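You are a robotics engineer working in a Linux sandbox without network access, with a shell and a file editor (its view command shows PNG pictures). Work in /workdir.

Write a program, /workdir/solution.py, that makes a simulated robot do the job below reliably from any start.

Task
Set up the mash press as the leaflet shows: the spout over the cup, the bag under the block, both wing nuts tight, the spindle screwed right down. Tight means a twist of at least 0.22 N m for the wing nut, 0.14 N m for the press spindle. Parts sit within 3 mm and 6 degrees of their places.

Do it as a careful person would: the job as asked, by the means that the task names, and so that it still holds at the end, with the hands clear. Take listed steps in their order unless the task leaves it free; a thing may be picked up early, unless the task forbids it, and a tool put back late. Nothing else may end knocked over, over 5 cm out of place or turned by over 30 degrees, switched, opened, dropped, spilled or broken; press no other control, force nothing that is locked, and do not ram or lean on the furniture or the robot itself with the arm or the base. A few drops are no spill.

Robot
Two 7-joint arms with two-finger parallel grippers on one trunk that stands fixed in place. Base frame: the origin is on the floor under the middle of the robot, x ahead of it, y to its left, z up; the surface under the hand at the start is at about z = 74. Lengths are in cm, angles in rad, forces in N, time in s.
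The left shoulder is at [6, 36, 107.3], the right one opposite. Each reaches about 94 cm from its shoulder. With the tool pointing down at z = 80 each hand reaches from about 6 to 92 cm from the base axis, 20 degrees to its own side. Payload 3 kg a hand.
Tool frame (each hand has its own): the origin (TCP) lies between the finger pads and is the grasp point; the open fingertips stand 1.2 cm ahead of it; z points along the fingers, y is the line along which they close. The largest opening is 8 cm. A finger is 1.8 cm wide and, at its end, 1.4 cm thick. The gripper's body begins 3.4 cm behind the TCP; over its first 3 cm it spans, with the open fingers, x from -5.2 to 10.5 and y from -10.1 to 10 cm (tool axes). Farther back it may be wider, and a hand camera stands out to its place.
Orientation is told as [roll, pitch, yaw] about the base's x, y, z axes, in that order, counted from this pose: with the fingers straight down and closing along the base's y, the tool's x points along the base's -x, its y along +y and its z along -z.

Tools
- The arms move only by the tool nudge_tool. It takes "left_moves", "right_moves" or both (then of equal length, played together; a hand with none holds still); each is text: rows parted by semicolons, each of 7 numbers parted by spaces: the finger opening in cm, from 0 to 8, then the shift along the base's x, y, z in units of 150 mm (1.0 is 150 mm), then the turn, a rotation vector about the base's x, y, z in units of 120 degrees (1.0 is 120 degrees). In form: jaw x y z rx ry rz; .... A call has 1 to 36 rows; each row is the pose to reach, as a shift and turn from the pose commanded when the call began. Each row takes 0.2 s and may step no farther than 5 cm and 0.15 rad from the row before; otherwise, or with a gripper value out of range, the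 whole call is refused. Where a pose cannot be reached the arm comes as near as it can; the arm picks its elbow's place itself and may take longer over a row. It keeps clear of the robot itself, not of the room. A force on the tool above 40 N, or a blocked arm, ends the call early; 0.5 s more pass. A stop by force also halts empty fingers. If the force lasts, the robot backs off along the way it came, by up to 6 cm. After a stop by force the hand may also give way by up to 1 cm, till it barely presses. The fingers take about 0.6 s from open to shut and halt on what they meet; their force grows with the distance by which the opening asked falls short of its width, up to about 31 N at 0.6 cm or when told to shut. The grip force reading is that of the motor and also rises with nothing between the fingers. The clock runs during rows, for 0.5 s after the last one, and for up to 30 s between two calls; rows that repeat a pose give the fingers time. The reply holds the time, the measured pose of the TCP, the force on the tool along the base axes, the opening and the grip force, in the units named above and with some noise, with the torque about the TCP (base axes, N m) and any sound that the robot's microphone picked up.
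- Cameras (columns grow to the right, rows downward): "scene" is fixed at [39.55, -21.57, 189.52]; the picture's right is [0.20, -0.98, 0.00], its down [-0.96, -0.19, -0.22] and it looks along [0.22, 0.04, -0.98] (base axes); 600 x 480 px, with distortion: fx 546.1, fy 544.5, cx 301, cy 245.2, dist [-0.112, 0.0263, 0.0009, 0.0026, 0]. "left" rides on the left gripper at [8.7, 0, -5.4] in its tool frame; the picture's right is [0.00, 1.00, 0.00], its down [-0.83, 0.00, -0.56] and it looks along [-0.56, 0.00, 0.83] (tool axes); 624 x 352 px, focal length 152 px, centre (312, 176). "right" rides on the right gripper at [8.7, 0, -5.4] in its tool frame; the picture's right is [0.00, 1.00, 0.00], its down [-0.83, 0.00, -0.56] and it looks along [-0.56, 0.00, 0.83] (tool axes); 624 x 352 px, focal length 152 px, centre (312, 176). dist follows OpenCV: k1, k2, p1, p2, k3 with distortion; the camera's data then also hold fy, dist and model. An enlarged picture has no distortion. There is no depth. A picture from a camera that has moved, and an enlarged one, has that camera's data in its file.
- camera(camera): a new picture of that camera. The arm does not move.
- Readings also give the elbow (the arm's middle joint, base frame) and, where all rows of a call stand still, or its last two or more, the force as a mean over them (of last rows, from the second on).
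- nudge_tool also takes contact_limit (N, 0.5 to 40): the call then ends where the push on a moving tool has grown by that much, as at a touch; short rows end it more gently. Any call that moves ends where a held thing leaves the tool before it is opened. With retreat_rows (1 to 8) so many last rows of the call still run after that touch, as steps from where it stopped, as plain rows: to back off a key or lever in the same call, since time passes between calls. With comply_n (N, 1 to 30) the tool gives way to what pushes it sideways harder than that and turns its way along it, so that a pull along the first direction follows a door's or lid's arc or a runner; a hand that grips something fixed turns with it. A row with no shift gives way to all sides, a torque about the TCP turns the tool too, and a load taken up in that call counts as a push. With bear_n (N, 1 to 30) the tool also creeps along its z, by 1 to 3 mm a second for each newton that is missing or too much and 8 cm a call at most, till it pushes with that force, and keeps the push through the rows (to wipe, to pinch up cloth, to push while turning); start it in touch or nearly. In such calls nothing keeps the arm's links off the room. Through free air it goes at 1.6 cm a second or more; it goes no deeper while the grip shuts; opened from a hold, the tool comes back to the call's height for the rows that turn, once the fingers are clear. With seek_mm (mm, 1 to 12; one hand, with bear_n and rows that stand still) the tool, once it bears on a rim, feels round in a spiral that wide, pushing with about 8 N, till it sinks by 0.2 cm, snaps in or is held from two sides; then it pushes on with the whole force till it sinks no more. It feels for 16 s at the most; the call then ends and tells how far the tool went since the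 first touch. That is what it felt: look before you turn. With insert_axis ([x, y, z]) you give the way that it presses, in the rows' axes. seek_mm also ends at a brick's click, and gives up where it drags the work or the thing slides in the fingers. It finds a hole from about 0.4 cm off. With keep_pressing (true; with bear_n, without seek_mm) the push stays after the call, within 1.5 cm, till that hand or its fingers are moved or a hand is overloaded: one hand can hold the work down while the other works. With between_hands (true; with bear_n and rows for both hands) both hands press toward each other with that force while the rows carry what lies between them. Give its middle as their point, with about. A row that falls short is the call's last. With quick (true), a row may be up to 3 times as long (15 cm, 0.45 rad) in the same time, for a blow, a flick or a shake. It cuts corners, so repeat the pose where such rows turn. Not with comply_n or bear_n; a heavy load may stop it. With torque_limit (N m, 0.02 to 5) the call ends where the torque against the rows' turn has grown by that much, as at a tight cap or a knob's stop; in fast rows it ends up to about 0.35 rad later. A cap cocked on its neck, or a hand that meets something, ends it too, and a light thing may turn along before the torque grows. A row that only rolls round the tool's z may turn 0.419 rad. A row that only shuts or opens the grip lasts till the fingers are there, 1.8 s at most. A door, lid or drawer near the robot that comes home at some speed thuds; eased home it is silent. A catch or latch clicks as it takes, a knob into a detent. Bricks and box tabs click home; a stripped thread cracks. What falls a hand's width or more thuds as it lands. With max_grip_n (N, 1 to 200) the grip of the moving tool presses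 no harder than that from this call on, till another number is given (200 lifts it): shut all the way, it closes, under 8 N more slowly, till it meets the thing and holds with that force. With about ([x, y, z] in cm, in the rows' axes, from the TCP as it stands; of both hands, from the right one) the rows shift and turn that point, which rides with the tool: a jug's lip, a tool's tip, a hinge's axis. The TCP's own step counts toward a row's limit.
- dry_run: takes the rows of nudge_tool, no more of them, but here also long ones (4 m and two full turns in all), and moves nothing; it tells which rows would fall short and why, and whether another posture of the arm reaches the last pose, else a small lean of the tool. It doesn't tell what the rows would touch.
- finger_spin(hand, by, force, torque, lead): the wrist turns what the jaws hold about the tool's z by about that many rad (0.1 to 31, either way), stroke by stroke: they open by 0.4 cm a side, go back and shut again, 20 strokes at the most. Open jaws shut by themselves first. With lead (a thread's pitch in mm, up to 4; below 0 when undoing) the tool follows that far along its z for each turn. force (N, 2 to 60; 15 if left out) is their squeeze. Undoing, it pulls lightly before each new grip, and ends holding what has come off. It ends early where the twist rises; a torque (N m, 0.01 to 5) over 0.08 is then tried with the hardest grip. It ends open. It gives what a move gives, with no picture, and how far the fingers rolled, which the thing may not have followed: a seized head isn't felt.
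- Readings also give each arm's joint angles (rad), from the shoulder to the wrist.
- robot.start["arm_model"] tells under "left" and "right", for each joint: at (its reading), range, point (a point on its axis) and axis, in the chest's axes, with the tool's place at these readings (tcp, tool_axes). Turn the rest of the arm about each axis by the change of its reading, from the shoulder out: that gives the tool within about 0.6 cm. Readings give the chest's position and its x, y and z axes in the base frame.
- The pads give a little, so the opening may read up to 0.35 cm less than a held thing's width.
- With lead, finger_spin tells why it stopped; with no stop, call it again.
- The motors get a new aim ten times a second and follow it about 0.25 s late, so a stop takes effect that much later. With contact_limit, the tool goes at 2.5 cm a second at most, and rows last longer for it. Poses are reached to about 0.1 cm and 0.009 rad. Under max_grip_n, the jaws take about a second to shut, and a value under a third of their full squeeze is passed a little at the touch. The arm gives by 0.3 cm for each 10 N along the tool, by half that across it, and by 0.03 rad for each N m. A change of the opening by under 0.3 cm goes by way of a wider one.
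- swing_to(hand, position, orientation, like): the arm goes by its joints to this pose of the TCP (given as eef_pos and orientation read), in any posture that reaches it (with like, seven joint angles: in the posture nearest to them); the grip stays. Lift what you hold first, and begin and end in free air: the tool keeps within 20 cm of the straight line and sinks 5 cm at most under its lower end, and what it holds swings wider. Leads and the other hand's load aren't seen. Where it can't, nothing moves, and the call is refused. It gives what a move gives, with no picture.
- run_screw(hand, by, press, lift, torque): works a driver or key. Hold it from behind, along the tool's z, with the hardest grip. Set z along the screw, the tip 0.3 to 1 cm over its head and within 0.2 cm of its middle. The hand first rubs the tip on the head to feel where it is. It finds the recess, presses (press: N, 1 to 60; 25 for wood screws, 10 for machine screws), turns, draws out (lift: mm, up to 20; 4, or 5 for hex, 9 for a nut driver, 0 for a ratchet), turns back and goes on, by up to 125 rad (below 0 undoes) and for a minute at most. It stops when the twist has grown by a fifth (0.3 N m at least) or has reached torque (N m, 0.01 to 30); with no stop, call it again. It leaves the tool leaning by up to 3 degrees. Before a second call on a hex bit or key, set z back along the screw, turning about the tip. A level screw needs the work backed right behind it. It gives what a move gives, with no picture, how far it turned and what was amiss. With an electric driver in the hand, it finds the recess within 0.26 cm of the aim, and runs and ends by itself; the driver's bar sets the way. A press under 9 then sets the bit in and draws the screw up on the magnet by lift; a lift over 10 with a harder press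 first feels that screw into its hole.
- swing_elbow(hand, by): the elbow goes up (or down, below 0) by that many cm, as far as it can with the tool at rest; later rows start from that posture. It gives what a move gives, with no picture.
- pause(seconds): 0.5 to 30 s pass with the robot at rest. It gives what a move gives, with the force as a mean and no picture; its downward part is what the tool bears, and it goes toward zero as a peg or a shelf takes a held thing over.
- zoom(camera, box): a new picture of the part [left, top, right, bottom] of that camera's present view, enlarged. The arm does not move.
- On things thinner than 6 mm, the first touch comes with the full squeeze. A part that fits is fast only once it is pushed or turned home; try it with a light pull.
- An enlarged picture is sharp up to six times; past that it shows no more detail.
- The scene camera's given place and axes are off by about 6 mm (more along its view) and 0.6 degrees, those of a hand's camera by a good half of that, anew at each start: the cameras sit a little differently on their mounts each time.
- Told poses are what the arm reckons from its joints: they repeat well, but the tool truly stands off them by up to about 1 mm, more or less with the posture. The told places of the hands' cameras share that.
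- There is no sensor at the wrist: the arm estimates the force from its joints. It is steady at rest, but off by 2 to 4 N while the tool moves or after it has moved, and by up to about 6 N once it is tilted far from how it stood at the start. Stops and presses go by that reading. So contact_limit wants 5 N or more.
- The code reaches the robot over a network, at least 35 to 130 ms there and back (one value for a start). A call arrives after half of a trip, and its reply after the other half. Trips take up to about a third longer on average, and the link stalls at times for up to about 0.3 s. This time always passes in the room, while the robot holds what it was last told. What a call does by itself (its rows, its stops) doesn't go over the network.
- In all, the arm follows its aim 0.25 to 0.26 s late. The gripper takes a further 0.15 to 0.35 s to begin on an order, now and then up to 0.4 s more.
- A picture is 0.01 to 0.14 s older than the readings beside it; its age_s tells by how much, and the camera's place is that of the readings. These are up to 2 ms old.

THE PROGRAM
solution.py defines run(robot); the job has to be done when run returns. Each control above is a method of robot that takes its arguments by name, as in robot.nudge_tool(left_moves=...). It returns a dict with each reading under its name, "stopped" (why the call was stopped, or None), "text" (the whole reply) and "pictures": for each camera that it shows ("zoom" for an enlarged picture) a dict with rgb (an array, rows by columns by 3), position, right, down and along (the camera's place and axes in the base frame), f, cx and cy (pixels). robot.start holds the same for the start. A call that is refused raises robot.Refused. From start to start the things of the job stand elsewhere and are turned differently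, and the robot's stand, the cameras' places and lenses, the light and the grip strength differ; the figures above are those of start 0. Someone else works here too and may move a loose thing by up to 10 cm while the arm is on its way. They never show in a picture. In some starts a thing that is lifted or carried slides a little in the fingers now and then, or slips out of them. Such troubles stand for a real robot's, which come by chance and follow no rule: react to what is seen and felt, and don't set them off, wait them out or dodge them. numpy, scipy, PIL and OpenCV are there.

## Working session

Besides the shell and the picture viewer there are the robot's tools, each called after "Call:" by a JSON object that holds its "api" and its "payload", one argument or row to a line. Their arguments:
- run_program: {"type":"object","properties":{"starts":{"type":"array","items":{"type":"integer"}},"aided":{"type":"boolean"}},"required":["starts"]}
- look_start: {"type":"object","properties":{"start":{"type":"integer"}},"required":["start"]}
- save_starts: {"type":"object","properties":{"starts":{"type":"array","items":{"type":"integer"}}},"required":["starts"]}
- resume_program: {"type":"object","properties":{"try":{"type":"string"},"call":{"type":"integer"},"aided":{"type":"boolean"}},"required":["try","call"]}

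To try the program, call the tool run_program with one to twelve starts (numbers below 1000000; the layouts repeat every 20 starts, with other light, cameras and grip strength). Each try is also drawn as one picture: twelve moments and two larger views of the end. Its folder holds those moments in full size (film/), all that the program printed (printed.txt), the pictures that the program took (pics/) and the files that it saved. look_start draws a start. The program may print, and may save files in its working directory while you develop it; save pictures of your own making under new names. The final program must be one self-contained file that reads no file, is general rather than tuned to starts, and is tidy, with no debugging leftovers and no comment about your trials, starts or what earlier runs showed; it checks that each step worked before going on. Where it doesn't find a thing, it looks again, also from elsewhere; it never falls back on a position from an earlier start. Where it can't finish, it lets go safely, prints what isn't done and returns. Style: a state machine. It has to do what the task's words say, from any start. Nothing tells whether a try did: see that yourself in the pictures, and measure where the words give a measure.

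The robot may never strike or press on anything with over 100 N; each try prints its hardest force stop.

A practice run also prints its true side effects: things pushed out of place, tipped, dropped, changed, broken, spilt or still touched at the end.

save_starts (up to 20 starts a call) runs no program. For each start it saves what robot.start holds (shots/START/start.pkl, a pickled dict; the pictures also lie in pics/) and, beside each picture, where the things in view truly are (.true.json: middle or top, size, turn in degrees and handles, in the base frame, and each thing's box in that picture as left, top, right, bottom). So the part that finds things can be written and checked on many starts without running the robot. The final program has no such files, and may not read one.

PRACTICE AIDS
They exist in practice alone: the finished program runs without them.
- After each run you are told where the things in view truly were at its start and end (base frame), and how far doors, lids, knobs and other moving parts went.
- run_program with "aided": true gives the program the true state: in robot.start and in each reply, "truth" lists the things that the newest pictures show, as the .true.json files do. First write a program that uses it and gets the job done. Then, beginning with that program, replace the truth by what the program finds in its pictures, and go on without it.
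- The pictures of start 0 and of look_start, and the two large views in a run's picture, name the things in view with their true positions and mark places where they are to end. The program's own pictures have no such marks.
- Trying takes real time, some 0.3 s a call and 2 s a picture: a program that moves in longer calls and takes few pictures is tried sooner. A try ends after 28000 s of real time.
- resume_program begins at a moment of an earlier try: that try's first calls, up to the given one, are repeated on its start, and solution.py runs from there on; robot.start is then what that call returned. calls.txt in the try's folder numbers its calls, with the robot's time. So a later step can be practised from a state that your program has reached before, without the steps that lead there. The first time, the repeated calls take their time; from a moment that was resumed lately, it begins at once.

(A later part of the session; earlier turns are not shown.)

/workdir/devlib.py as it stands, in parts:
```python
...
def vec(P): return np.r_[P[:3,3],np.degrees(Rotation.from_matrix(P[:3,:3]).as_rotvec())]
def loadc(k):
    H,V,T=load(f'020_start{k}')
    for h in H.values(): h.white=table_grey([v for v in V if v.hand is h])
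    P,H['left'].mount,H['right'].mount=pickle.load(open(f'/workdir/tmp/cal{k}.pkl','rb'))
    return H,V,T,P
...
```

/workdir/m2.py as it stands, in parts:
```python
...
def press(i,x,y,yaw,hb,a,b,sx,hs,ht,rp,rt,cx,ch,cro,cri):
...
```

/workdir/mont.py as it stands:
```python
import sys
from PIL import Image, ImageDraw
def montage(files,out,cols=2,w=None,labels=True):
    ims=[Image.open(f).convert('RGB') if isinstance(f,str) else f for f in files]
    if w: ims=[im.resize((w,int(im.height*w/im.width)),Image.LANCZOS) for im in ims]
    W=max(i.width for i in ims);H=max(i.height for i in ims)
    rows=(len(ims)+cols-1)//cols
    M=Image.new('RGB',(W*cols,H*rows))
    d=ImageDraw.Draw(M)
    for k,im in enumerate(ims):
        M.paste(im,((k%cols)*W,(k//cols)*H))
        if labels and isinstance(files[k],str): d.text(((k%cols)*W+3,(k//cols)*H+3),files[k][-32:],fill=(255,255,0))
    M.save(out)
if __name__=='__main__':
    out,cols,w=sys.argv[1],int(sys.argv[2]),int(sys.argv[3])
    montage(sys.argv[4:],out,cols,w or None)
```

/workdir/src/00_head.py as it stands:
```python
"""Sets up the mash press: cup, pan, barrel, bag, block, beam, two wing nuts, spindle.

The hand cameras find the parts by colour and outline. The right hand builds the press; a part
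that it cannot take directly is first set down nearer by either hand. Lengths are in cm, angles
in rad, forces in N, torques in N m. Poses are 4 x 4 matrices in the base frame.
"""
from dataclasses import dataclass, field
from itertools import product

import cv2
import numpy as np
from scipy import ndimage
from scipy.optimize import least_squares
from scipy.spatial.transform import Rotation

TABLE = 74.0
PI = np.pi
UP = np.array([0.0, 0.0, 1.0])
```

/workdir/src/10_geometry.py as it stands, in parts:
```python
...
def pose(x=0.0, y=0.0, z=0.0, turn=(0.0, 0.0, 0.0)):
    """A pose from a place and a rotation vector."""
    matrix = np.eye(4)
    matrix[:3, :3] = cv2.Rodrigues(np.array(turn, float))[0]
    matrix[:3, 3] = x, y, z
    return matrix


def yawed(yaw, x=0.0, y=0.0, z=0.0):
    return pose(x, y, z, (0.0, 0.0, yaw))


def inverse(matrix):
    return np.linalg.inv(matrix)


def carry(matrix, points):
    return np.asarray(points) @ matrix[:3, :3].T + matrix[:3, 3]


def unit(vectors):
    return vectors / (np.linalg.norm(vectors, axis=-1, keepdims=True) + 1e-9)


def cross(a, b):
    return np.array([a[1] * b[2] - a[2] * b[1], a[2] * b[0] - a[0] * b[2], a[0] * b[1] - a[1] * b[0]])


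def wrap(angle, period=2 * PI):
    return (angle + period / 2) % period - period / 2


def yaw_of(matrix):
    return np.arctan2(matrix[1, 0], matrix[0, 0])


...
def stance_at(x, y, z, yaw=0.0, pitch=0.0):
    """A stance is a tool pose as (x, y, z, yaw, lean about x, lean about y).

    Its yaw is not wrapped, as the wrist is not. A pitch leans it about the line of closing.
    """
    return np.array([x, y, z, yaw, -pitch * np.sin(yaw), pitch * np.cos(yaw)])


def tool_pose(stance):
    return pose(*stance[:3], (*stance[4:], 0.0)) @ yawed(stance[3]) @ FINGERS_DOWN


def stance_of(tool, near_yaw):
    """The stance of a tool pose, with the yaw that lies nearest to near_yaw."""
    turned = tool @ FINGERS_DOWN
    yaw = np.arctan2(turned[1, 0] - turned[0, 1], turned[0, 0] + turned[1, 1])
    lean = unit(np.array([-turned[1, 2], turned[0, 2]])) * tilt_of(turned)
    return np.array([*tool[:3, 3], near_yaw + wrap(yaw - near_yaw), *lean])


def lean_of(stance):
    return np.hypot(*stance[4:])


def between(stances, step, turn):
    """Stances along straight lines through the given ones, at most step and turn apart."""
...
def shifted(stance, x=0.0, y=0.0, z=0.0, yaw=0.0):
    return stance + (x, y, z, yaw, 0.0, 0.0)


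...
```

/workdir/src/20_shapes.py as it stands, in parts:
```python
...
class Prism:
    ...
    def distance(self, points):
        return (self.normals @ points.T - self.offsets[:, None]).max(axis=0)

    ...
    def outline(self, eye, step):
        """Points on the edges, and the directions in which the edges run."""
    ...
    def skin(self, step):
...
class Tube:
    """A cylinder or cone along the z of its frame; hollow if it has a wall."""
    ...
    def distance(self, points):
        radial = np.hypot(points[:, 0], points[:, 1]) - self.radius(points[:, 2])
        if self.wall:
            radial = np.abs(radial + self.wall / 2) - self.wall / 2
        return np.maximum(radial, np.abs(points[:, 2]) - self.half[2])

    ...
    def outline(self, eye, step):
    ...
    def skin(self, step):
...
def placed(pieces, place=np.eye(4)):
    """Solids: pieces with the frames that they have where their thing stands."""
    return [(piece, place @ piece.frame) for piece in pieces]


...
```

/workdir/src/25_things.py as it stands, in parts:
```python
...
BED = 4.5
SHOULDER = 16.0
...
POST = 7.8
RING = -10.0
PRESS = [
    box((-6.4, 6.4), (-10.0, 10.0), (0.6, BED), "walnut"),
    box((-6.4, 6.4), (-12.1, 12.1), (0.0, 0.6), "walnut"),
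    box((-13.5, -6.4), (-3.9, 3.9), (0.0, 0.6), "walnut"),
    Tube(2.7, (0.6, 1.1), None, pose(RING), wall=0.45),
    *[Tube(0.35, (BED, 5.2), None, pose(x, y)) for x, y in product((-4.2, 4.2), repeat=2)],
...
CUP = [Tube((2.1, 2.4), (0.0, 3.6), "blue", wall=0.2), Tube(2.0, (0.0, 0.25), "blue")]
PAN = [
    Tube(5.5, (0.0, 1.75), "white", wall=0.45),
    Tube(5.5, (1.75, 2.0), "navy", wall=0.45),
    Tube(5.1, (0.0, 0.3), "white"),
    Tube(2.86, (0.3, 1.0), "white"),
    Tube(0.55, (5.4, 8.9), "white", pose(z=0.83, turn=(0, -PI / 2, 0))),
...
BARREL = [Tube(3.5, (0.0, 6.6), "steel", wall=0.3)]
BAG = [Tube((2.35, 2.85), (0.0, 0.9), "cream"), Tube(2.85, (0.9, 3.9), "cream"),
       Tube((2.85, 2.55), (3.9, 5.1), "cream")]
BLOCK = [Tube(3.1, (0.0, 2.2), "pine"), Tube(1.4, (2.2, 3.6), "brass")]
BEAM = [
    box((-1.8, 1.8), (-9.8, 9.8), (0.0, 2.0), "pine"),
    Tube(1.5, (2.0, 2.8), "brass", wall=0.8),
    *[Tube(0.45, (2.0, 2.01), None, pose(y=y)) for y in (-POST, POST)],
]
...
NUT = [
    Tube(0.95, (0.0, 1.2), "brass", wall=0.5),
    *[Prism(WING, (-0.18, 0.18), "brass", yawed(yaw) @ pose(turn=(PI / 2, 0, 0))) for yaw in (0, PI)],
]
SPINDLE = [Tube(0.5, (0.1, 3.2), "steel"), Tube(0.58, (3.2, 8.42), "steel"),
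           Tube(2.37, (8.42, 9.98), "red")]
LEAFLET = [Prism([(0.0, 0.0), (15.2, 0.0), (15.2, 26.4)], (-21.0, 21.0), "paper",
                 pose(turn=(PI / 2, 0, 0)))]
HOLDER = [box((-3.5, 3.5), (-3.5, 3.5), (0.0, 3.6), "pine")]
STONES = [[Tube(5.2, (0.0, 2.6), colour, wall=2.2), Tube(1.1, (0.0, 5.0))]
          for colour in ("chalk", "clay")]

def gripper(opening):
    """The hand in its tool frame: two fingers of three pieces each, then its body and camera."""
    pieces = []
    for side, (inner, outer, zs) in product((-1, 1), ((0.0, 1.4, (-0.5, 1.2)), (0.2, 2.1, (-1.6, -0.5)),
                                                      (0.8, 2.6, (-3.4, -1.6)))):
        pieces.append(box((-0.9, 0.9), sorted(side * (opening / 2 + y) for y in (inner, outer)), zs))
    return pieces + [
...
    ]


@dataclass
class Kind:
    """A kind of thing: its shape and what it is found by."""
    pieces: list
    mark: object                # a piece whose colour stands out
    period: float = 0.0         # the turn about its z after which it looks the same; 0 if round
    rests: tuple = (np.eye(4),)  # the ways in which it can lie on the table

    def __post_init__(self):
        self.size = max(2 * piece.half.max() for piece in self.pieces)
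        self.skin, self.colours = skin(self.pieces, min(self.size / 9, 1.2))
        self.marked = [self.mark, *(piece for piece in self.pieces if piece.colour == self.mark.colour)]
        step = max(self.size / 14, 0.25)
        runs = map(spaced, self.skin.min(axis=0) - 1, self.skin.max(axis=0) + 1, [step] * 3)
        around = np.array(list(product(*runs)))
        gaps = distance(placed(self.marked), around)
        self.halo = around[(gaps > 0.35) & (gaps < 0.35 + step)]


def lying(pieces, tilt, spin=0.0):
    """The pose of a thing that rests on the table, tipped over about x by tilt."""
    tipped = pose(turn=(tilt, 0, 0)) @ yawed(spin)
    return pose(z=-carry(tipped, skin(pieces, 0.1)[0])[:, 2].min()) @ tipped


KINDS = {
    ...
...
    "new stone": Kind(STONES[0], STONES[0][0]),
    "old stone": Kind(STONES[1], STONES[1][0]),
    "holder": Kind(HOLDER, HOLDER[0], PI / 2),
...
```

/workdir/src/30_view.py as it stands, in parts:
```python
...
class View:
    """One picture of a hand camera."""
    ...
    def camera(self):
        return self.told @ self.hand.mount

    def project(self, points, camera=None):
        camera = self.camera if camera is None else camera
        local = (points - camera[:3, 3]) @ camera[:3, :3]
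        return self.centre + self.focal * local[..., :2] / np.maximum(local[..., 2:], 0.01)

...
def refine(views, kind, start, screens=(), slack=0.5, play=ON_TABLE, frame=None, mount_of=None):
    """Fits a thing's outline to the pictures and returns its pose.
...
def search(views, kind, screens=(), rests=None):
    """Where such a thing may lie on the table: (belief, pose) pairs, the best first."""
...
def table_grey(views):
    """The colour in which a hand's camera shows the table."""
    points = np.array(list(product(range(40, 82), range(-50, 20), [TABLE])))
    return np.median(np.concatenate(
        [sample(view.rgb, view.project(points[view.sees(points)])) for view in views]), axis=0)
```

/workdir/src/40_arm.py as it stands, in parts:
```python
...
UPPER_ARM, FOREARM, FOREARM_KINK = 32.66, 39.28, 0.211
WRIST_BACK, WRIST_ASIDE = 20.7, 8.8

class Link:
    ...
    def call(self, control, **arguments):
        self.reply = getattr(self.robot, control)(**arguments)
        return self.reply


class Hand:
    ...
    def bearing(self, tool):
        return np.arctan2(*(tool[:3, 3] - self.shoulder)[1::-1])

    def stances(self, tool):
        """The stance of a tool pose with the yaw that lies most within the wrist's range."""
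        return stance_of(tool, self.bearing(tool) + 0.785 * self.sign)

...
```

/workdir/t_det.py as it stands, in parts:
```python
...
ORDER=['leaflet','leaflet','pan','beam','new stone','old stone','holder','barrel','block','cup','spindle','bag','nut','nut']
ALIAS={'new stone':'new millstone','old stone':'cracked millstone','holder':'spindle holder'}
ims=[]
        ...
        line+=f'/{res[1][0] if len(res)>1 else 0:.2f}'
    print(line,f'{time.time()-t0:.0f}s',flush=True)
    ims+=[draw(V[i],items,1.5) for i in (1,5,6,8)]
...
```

```bash
cd /workdir && python3 - <<'EOF'
s=open('src/40_arm.py').read()
a=s.index('    def stances(self')
s=s[:a]+'''    def stance_for(self, tool):
        """The stance of a tool pose whose yaw lies well within the wrist's range."""
        return stance_of(tool, self.bearing(tool) + WRIST_MIDDLE * self.sign)

    def posture(self, stance):
        """With the elbow up: the joints' ease (below 0: out of range), and points along the arm."""
        tool = tool_pose(stance)
        fingers = tool[:3, 2]
        back = tool[:3, 3] - WRIST_BACK * fingers
        hinge = unit(cross(UP, back - self.shoulder))
        for _ in range(4):
            outward = unit(cross(fingers, hinge))
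            wrist = back - WRIST_ASIDE * outward
            reach = np.linalg.norm(wrist - self.shoulder)
            ahead = (wrist - self.shoulder) / reach
            left = unit(cross(UP, ahead))
            cosine = (FOREARM ** 2 + reach ** 2 - UPPER_ARM ** 2) / (2 * FOREARM * reach)
            dip = np.arccos(min(cosine, 1.0)) + FOREARM_KINK
            forearm = np.cos(dip) * ahead - np.sin(dip) * cross(ahead, left)
            normal = cross(forearm, fingers)
            hinge = unit(0.3 * hinge + 0.7 * unit(normal * np.sign(normal @ left) + 0.02 * left))
        twist = np.arccos(min(hinge @ left, 1.0))
        bend = np.arctan2(normal @ hinge, forearm @ fingers)
        roll = stance[3] - self.bearing(tool)
        roll += wrap(np.arctan2(-tool[:3, 0] @ hinge, -tool[:3, 0] @ outward) - roll)
        ease = min((UPPER_ARM + FOREARM - reach) / 6, (reach - 23) / 8, bend + 0.4, 1.1 - twist,
                   2.75 - abs(roll - WRIST_MIDDLE * self.sign))
        links = [wrist - length * forearm + 3 * hinge for length in (0, 8, 16, 24)]
        return ease, np.array([back + 6 * fingers, back, wrist, *links])

    def play(self, stances, jaws=None, **options):
        """Sends the stances as rows, in as many calls as it takes; tells why it stopped early."""
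        jaws = jaws or [self.jaw] * len(stances)
        for first in range(0, len(stances), 36):
            start, rows = self.tool, []
            for stance, jaw in zip(stances[first:first + 36], jaws[first:first + 36]):
                goal = tool_pose(stance)
                turn = Rotation.from_matrix(goal[:3, :3] @ start[:3, :3].T).as_rotvec()
                row = [jaw, *(goal - start)[:3, 3] / 15.0, *turn / np.radians(120)]
                rows.append(" ".join(f"{value:.5f}" for value in row))
                self.jaw = jaw
            reply = self.link.call("nudge_tool", **{f"{self.side}_moves": ";".join(rows)}, **options)
            if reply["stopped"]:
                return reply["stopped"]
        return None

    def move(self, *stances, step=4.0, **options):
        """Goes through the stances in straight lines."""
        return self.play(between([self.stance, *stances], step, 0.13) + [stances[-1]], **options)

    def is_at(self, stance, within=0.3):
        error = self.stance - stance
        return np.linalg.norm(error[:3]) < within and np.abs(error[3:]).max() < 0.04

    def set_jaw(self, jaw, **options):
        self.play([self.stance] * 2, [jaw] * 2, **options)

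    def look(self, points=None):
        """A picture, enlarged so that it just holds the points; without points, a wide one."""
        size = np.array(self.lens.rgb.shape[1::-1])
        middle, share = size * (0.5, 0.3125), 0.625
        if points is not None:
            pixels = self.lens.project(carry(self.lens.tool @ inverse(self.tool), points)).clip(0, size)
            low, high = pixels.min(axis=0), pixels.max(axis=0)
            share = np.clip(((high - low + 24) / size).max(), 0.25, 1.0)
            middle = ((low + high) / 2).clip(size * share / 2, size * (1 - share / 2))
        corners = np.rint([middle - size * share / 2, middle + size * share / 2])
        reply = self.link.robot.zoom(camera=self.side, box=[int(value) for value in corners.ravel()])
        return View(reply["pictures"]["zoom"], self)


'''
s=s.replace('WRIST_BACK, WRIST_ASIDE = 20.7, 8.8','WRIST_BACK, WRIST_ASIDE, WRIST_MIDDLE = 20.7, 8.8, 0.785')
open('src/40_arm.py','w').write(s)

s=open('src/25_things.py').read()
a=s.index('def gripper'); 
s=s[:a]+'''def gripper(opening):
    """The hand in its tool frame: two fingers of three pieces each, then its body and camera."""
    finger = (0.0, 1.4, (-0.5, 1.2)), (0.2, 2.1, (-1.6, -0.5)), (0.8, 2.6, (-3.4, -1.6))
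    return [
        *[box((-0.9, 0.9), sorted(side * (opening / 2 + y) for y in (inner, outer)), zs)
          for side, (inner, outer, zs) in product((-1, 1), finger)],
        box((-2.2, 2.2), (-10.2, 10.2), (-6.0, -3.4)),
        box((-3.2, 3.2), (-10.2, 10.2), (-10.4, -6.0)),
        box((-5.2, -2.9), (-1.6, 1.6), (-8.2, -3.8)),
        box((3.2, 9.0), (-1.3, 1.3), (-10.4, -7.0)),
        box((7.0, 10.9), (-1.3, 1.3), (-8.1, -4.5)),
    ]


@dataclass(eq=False)
class Hold:
    """A way to grip a thing: the pads close along the x of this frame, at its origin."""
    frame: np.ndarray
    width: float
    opening: float
    force: float = 200.0
    seats: bool = True          # whether the thing can go to its seat in this hold
    skews: tuple = (0.0,)       # turns of the fingers that the thing follows as they shut

    def __post_init__(self):
        self.gripper = gripper(self.opening)


def all_round(height, *figures):
    return [Hold(yawed(yaw, z=height), *figures) for yaw in np.arange(12) * PI / 12]


@dataclass
class Kind:
    """A kind of thing: its shape, what it is found by and how it is held."""
    pieces: list
    mark: object                # a piece whose colour stands out
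    period: float = 0.0         # the turn about its z within which it is looked for; 0 if round
    holds: list = ()
    rests: tuple = (np.eye(4),)  # the ways in which it can lie on the table

    def __post_init__(self):
        self.size = max(2 * piece.half.max() for piece in self.pieces)
        self.skin, self.colours = skin(self.pieces, min(self.size / 9, 1.2))
        self.cloud = np.concatenate([skin(self.pieces, 0.6)[0],
                                     outline(placed(self.pieces), np.full(3, 99.0), 0.4)[0]])
        self.marked = [self.mark, *(piece for piece in self.pieces if piece.colour == self.mark.colour)]
        step = max(self.size / 14, 0.25)
        runs = map(spaced, self.skin.min(axis=0) - 1, self.skin.max(axis=0) + 1, [step] * 3)
        around = np.array(list(product(*runs)))
        gaps = distance(placed(self.marked), around)
        self.halo = around[(gaps > 0.35) & (gaps < 0.35 + step)]


def lying(pieces, tilt, spin=0.0):
    """The pose of a thing that rests on the table, tipped over about x by tilt."""
    tipped = pose(turn=(tilt, 0, 0)) @ yawed(spin)
    return pose(z=-carry(tipped, skin(pieces, 0.1)[0])[:, 2].min()) @ tipped


KINDS = {
    "press": Kind(PRESS, box((-6.4, 6.4), (-10.0, 10.0), (BED - 0.6, BED), "walnut"), 2 * PI),
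    "leaflet": Kind(LEAFLET, box((0.0, 1.2), (-21.0, 21.0), (0.0, 1.0), "paper"), 0.4),
    "new stone": Kind(STONES[0], STONES[0][0]),
    "old stone": Kind(STONES[1], STONES[1][0]),
    "holder": Kind(HOLDER, HOLDER[0], PI / 2),
    "cup": Kind(CUP, Tube(2.2, (2.0, 3.6), "blue"), 0, all_round(2.7, 4.64, 6.4, 12)),
    "pan": Kind(PAN, PAN[1], 2 * PI, all_round(1.75, 6.1, 6.7)),
    "barrel": Kind(BARREL, Tube(3.0, (6.0, 6.6), "dark"), 0, all_round(5.6, 7.0, 8.0)),
    "bag": Kind(BAG, Tube(2.7, (4.0, 5.2), "cream"), 0, all_round(4.4, 5.6, 7.6, 6)),
    "block": Kind(BLOCK, Tube(3.1, (1.6, 2.2), "pine"), 0,
                  all_round(3.65, 2.73, 4.5) + all_round(1.9, 6.15, 7.6, 200, False)),
    "beam": Kind(BEAM, BEAM[0], PI, [
        Hold(pose(z=1.6), 3.57, 5.4),
        *[Hold(pose(y=y, z=1.6), 3.57, 5.4, seats=False) for y in (-3.5, 3.5)]]),
    "nut": Kind(NUT, Tube(0.95, (0.6, 1.4), "brass"), PI, [
        Hold(yawed(PI / 2, z=1.5), 1.8, 3.8),
        *[Hold(yawed(PI / 2 + yaw, z=1.5), 1.8, 4.4, seats=False) for yaw in (-0.4, 0.4)],
        Hold(pose(z=2.0), 4.15, 5.8, seats=False, skews=(0.0, -0.15, 0.15))]),
    "spindle": Kind(SPINDLE, SPINDLE[2], 2 * PI, [
        Hold(pose(z=9.2), 4.55, 6.8),
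        *[Hold(pose(z=z), 1.25, 3.6, seats=False, skews=(0.0, -0.3, 0.3, -0.55, 0.55))
          for z in (4.2, 6.2)]],
        (pose(z=0.63, turn=(np.radians(80), 0, 0)),)),
}


'''
open('src/25_things.py','w').write(s)
EOF
cat > src/50_scene.py <<'EOF'
# --------------------------------------------------------------------------------------- scene

SURE = 0.5


@dataclass(eq=False)
class Thing:
    """Something on the table. A part of the press also has a seat, in the press's frame."""
    name: str
    seat: np.ndarray = None
    drop: float = 0.0           # it is let go this far above its seat
    place: np.ndarray = None
    done: bool = False
    tries: int = 0
    failures: list = field(default_factory=list)    # tool poses that came to nothing

    @property
    def kind(self):
        return KINDS[self.name]


class Scene:
    """All that is known to stand on the table."""

    def __init__(self):
        self.press = Thing("press")
        self.parts = [
            Thing("cup", pose(RING, z=0.6)),
            Thing("pan", pose(z=BED)),
            Thing("barrel", pose(z=4.9)),
            Thing("bag", pose(z=5.4), drop=3.0),
            Thing("block", pose(z=10.6)),
            Thing("beam", pose(z=SHOULDER)),
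            Thing("nut", pose(y=-POST, z=18.0), drop=0.7),
            Thing("nut", pose(y=POST, z=18.0), drop=0.7),
            Thing("spindle", pose(z=14.2), drop=1.2),
        ]
        others = [Thing(name) for name in ("leaflet", "leaflet", "new stone", "old stone", "holder")]
        self.things = [self.press, *others, *self.parts]

    def known(self, but):
        return [thing for thing in self.things if thing is not but and thing.place is not None]

    def solids(self, but=None):
        return [solid for thing in self.known(but) for solid in placed(thing.kind.pieces, thing.place)]

    def cloud(self, but=None):
        return np.concatenate([carry(thing.place, thing.kind.cloud) for thing in self.known(but)])

    def find(self, thing, views):
        """Looks for the thing in the pictures, among all else that is known."""
        found = search(views, thing.kind, self.solids(but=thing))
        thing.place = found[0][1] if found and found[0][0] > SURE else None
        return thing.place is not None

    def find_all(self, views):
        """Large things go first, as they explain what would pass for small ones."""
        for thing in sorted(self.things, key=lambda thing: -thing.kind.size):
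            if thing.place is None:
                self.find(thing, views)


EOF
cat > src/60_plan.py <<'EOF'
# ------------------------------------------------------------------------------------ planning

PITCHES = (0.0, -0.2, 0.2, -0.4, 0.4, -0.6, 0.6, -0.75, 0.75)
FAR = 2.0
STAGING_COST = 1.0


def gap_to(pieces, tool, points):
    """How near the points come to pieces that ride with the tool; FAR at the most."""
    local = (points - tool[:3, 3]) @ tool[:3, :3]
    local = local[(local[:, 2] > -10.4 - FAR) & (np.abs(local[:, 1]) < 10.2 + FAR)
                  & (np.abs(local[:, 0] - 2.85) < 8.05 + FAR) & (local[:, 2] < 1.2 + FAR)]
    return distance(placed(pieces), local).min(initial=FAR)


def lowest(pieces, tool):
    """The height above the table of the lowest corner of boxes that ride with the tool."""
    return min(tool[2] @ piece.frame[:, 3] - np.abs(tool[2, :3]) @ piece.half for piece in pieces) - TABLE


@dataclass
class Plan:
    """One pick and place: to the thing's seat, or to a better spot on the table."""
    hand: Hand
    hold: Hold
    grasp: np.ndarray           # the stance in which the thing is gripped
    held: np.ndarray            # the thing's pose in the tool frame once it is gripped
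    cost: float
    release: np.ndarray = None  # the stance in which it is let go
    seats: bool = False


class Planner:
    """Chooses grasps and paths for one thing, keeping clear of all the others."""

    def __init__(self, scene, thing=None):
        self.scene, self.thing = scene, thing
        self.points = scene.cloud(but=thing)
        self.tree = cKDTree(self.points)

    def room(self, hand, stance, pieces, load=None):
        """The joints' ease and the clearance of arm, hand and load (points in the tool frame)."""
        ease, links = hand.posture(stance)
        tool = tool_pose(stance)
        if ease < 0.03 or lowest(pieces, tool) < 0.15:
            return -1.0, -1.0
        girth = 6.5 + 3 * lean_of(stance)
        gaps = [gap_to(pieces, tool, self.points), links[:, 2].min() - TABLE - girth,
                self.tree.query(links, distance_upper_bound=girth + FAR)[0].min() - girth + 1]
        if load is not None:
            gaps.append(self.tree.query(carry(tool, load), distance_upper_bound=FAR)[0].min())
        return ease, min(gaps)

    def cost(self, hand, stance, hold):
        """The risk of a stance with open fingers; endless where it is out of the question."""
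        ease, gap = self.room(hand, stance, hold.gripper)
        if gap < 0.12:
            return np.inf
        return (1.5 * max(0.5 - ease, 0) + 0.5 * max(1 / gap - 1 / 1.3, 0)
                + 0.02 * abs(stance[3] - hand.bearing(tool_pose(stance)) - 0.4 * hand.sign))

    def reaches(self, hands, place):
        """Ways to grip the thing at this place, not yet checked, the plainest first."""
        plans = []
        for hold in self.thing.kind.holds:
            frame = place @ hold.frame
            if abs(frame[2, 0]) > 0.25:
                continue
            for skew, side, pitch in product(hold.skews, (-1, 1), PITCHES):
                tips = 0.25 + 1.2 * np.cos(pitch) + 0.9 * abs(np.sin(pitch))
                point = *frame[:2, 3], max(frame[2, 3], TABLE + tips)
                tool = tool_pose(stance_at(*point, yaw_of(frame) + side * PI / 2, pitch))
                turned = tool_pose(stance_at(*point, yaw_of(frame) + side * PI / 2 + skew, pitch))
                failed = sum(np.linalg.norm((turned - other)[:3] * (8, 8, 8, 1)) < 4
                             for other in self.thing.failures)
                cost = 0.8 * abs(pitch) + 0.8 * abs(skew) + 0.6 * failed
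                plans += [Plan(hand, hold, hand.stance_for(turned), inverse(tool) @ place,
                               cost + 0.3 * (hand.sign < 0)) for hand in hands]
        return sorted(plans, key=lambda plan: plan.cost)

    def grasp_cost(self, plan):
        """The cost of a plan with the risk of its grasp added."""
        own = carry(plan.held, self.thing.kind.cloud)
        cost = self.cost(plan.hand, plan.grasp, plan.hold)
        if np.isinf(cost) or gap_to(plan.hold.gripper, np.eye(4), own) < 0.1:
            return np.inf
        if plan.hand.posture(shifted(plan.grasp, z=HOVER))[0] < 0:
            return np.inf
        return plan.cost + cost

    def best_release(self, plan, places):
        """The cost and the stance of the best way to put the held thing at one of these places."""
        options = [(np.inf, None)]
        for place in places:
            stance = plan.hand.stance_for(place @ inverse(plan.held))
            if lean_of(stance) < 0.85 and plan.hand.posture(shifted(stance, z=HOVER))[0] > 0:
                options.append((self.cost(plan.hand, stance, plan.hold) + lean_of(stance), stance))
        return min(options, key=lambda option: option[0])

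    def direct(self, hand, place, limit=np.inf):
        """The best plan that takes the thing from this place to its seat, if any is below limit."""
        seat = self.scene.press.place @ self.thing.seat @ pose(z=self.thing.drop)
        step = {"pan": 2 * PI, "beam": PI}.get(self.thing.name, PI / 16)
        seats = [seat @ yawed(yaw) for yaw in np.arange(0, 2 * PI, step)]
        best, known = None, {}
        for plan in self.reaches([hand], place):
            if plan.hold.seats and plan.cost < limit and (cost := self.grasp_cost(plan)) < limit:
                key = (plan.held[:3, 2:] if len(seats) > 2 else plan.held).round(2).tobytes()
                if key not in known:
                    known[key] = self.best_release(plan, seats)
                if cost + known[key][0] < limit:
                    limit = cost + known[key][0]
                    best = replace(plan, cost=limit, release=known[key][1], seats=True)
        return best

    def spots(self, start):
        """Free spots on the table within easy reach of the right hand, the best first."""
        grid = np.array(list(product(range(44, 66, 2), range(-50, 14, 2))), float)
        free = cKDTree(self.points[:, :2]).query(grid)[0]
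        merit = np.minimum(free, 13) - 0.06 * np.linalg.norm(grid - start, axis=1)
        merit -= 0.1 * np.abs(grid[:, 0] - 54)
        spots = []
        for spot in grid[np.argsort(-merit)][np.sort(-merit).argsort().argsort()]:
            if all(np.linalg.norm(spot - other) > 7 for other in spots):
                spots.append(spot)
        return spots[:5]

    def staged(self, plan, right):
        """The plan with a spot on the table added, from which the right hand can go on."""
        kind, place = self.thing.kind, tool_pose(plan.grasp) @ plan.held
        middle = carry(place, kind.cloud).mean(axis=0)
        best = None
        for spot in self.spots(middle[:2]):
            moved = [yawed(yaw, *spot) @ pose(*-middle[:2]) @ place for yaw in np.arange(12) * PI / 6]
            moved = [other for other in moved
                     if self.tree.query(carry(other, kind.cloud), distance_upper_bound=FAR)[0].min() > 1.5]
            for places in [[other] for other in moved] if kind.period else [moved]:
                cost, release = self.best_release(plan, places)
                limit = (best.cost if best else np.inf) - plan.cost - cost
                onward = limit > 0 and self.direct(right, places[0], limit)
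                if onward:
                    best = replace(plan, cost=plan.cost + cost + onward.cost, release=release)
            if best:
                return best
        return None

    def plan(self, hands):
        """The best next pick and place for the thing; None if there is none."""
        right, place = hands[0], self.thing.place
        direct = self.direct(right, place)
        if direct and direct.cost < STAGING_COST + 0.6:
            return direct
        grasps = []
        for plan in self.reaches(hands, place):
            if len(grasps) < 3 or plan.cost < grasps[2].cost:
                grasps = sorted([*grasps, replace(plan, cost=self.grasp_cost(plan))],
                                key=lambda plan: plan.cost)
        for plan in grasps[:3]:
            staged = np.isfinite(plan.cost) and self.staged(plan, right)
            if staged:
                return direct if direct and direct.cost < staged.cost + STAGING_COST else staged
        return direct

    def path(self, hand, goal, held=None):
        """Stances that lead up, across and down to the goal, no higher than it takes."""
        start = hand.stance
        pieces = gripper(max(hand.jaw, hand.width))
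        load = None if held is None else carry(held, self.thing.kind.skin)
        middle = np.r_[hand.shoulder[:2] + 56 * unit((start + goal)[:2] / 2 - hand.shoulder[:2]),
                       0.0, (start[3] + goal[3]) / 2, 0.0, 0.0]
        for stops, height in product(([start, goal], [start, middle, goal]), TABLE + np.arange(10, 39, 4)):
            ways = [np.r_[stop[:2], max(stop[2], height), stop[3:]] for stop in stops]
            if all(self.passable(hand, stance, pieces, load) for stance in between(ways, 2.0, 0.2)):
                return [*ways, goal]
        return None

    def passable(self, hand, stance, pieces, load):
        tool = tool_pose(stance)
        bottom = lowest(pieces, tool) if load is None else carry(tool, load)[:, 2].min() - TABLE
        return bottom > 7.0 and self.room(hand, stance, pieces, load)[1] > 1.5


EOF
sed -i 's/^from dataclasses import dataclass, field/from dataclasses import dataclass, field, replace/; s/^from scipy.optimize import least_squares/from scipy.spatial import cKDTree/' src/00_head.py
sed -i 's/^FAR = 2.0/FAR = 2.0\nHOVER = 6.0/' src/60_plan.py
sed -i 's/^STARTS=.*/STARTS=list(range(20))/' devlib.py
cat > t_world.py <<'EOF'
from devlib import *
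for k in eval(sys.argv[1]):
    H,V,T=load(f'020_start{k}'); t0=time.time()
    for h in H.values(): h.white=table_grey([v for v in V if v.hand is h])
    R=[v for v in V if v.hand is H['right']]; Lf=[v for v in V if v.hand is H['left']]
    S=Scene(); S.find(S.press,R); K=S.press.kind
    P=S.press.place=refine(R,K,S.press.place,slack=0.8,mount_of=H['right']); refine(Lf,K,P,slack=0.8,play=(0,)*6,mount_of=H['left'])
    pickle.dump((P,H['left'].mount,H['right'].mount),open(f'tmp/cal{k}.pkl','wb'))
    S.find_all(V); line=f'{k}: {vec(P)[[0,1,5]]}'
    for t in S.things[1:]:
        c=[q for m,q in T if m=={'new stone':'new millstone','old stone':'cracked millstone','holder':'spindle holder'}.get(t.name,t.name)]
        if t.place is None: line+=f' {t.name} NONE'
        elif t.name=='leaflet': line+=f' leaf({t.place[0,3]:.0f},{t.place[1,3]:.0f})'
        else:
            m=np.array([0,0,5. if t.name=='spindle' else 0]); e=min(np.linalg.norm((carry(q,m)-carry(t.place,m))[:2]) for q in c)
            if e>0.28: line+=f' {t.name} err {e:.1f}'
    print(line,f'{time.time()-t0:.0f}s',flush=True)
    pickle.dump([t.place for t in S.things],open(f'tmp/world{k}.pkl','wb'))
EOF
export OMP_NUM_THREADS=1 OPENBLAS_NUM_THREADS=1; python3 t_world.py "STARTS[10:]" > tmp/o2.txt 2>&1 & python3 t_world.py "STARTS[:10]"; wait; cat tmp/o2.txt
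```

```text
0: [ 72.14 -14.11  -0.2 ] leaf(90,-14) leaf(90,-14) spindle err 0.4 21s
1: [ 66.95 -18.93   0.2 ] leaf(83,-19) leaflet NONE spindle err 0.3 21s
2: [ 67.01 -18.99   0.09] leaf(85,-19) leaf(85,-80) 17s
3: [ 72.02 -13.84   0.12] leaf(89,-14) leaf(90,-76) spindle err 0.7 17s
4: [ 66.98 -18.94   0.04] leaf(84,-18) leaf(85,-80) 15s
5: [ 67.03 -19.14  -0.01] leaf(85,-81) leaf(85,-15) 17s
6: [ 71.98 -13.88   0.12] leaf(90,-14) leaf(90,-76) spindle err 0.3 16s
7: [ 71.99 -13.97  -0.07] leaf(90,-14) leaf(90,-76) spindle err 0.3 16s
8: [ 72.01 -13.92  -0.08] leaf(91,-15) leaf(90,-76) spindle err 0.4 16s
9: [ 67.01 -18.93  -0.01] leaf(85,-18) leaflet NONE 21s
10: [ 71.95 -13.87   0.11] leaf(89,-16) leaf(90,-76) 18s
11: [ 67.01 -19.06  -0.  ] leaf(85,-19) leaf(85,-80) spindle err 0.4 17s
12: [ 72.03 -13.98   0.03] leaf(90,-14) leaf(90,-76) 18s
13: [ 72.11 -14.03  -1.13] leaf(91,-20) leaf(90,-76) holder err 0.3 nut err 0.3 17s
14: [76.92 -8.93 -0.01] leaf(95,-4) leaf(95,-71) spindle err 0.4 24s
15: [ 67.05 -18.91  -0.03] leaf(85,-19) leaflet NONE 21s
16: [ 71.99 -13.95   0.03] leaf(89,-12) leaf(90,-76) 17s
17: [ 67.01 -18.96   0.12] leaf(85,-21) leaflet NONE 18s
18: [ 71.94 -14.03  -0.06] leaf(90,-14) leaf(90,-76) 16s
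19: [ 72.03 -18.96   0.12] leaf(90,-19) leaf(90,-81) 23s
```

```bash
cd /workdir; ls; wc -l src/*.py
```

```text
__pycache__
calib_test.py
dev.py
devlib.py
geo.py
last.sh
lay.py
m1.py
m2.py
m3.py
m4.py
m5.py
meas.py
mont.py
pics
runs
shots
showlog.py
solution.py
src
start0
t_arm.py
t_close.py
t_col.py
t_det.py
t_map.py
t_mill.py
t_show.py
t_sp.py
t_tone.py
t_world.py
tmp
   20 src/00_head.py
   93 src/10_geometry.py
  162 src/20_shapes.py
  138 src/25_things.py
  302 src/30_view.py
  121 src/40_arm.py
   62 src/50_scene.py
  183 src/60_plan.py
 1081 total
```

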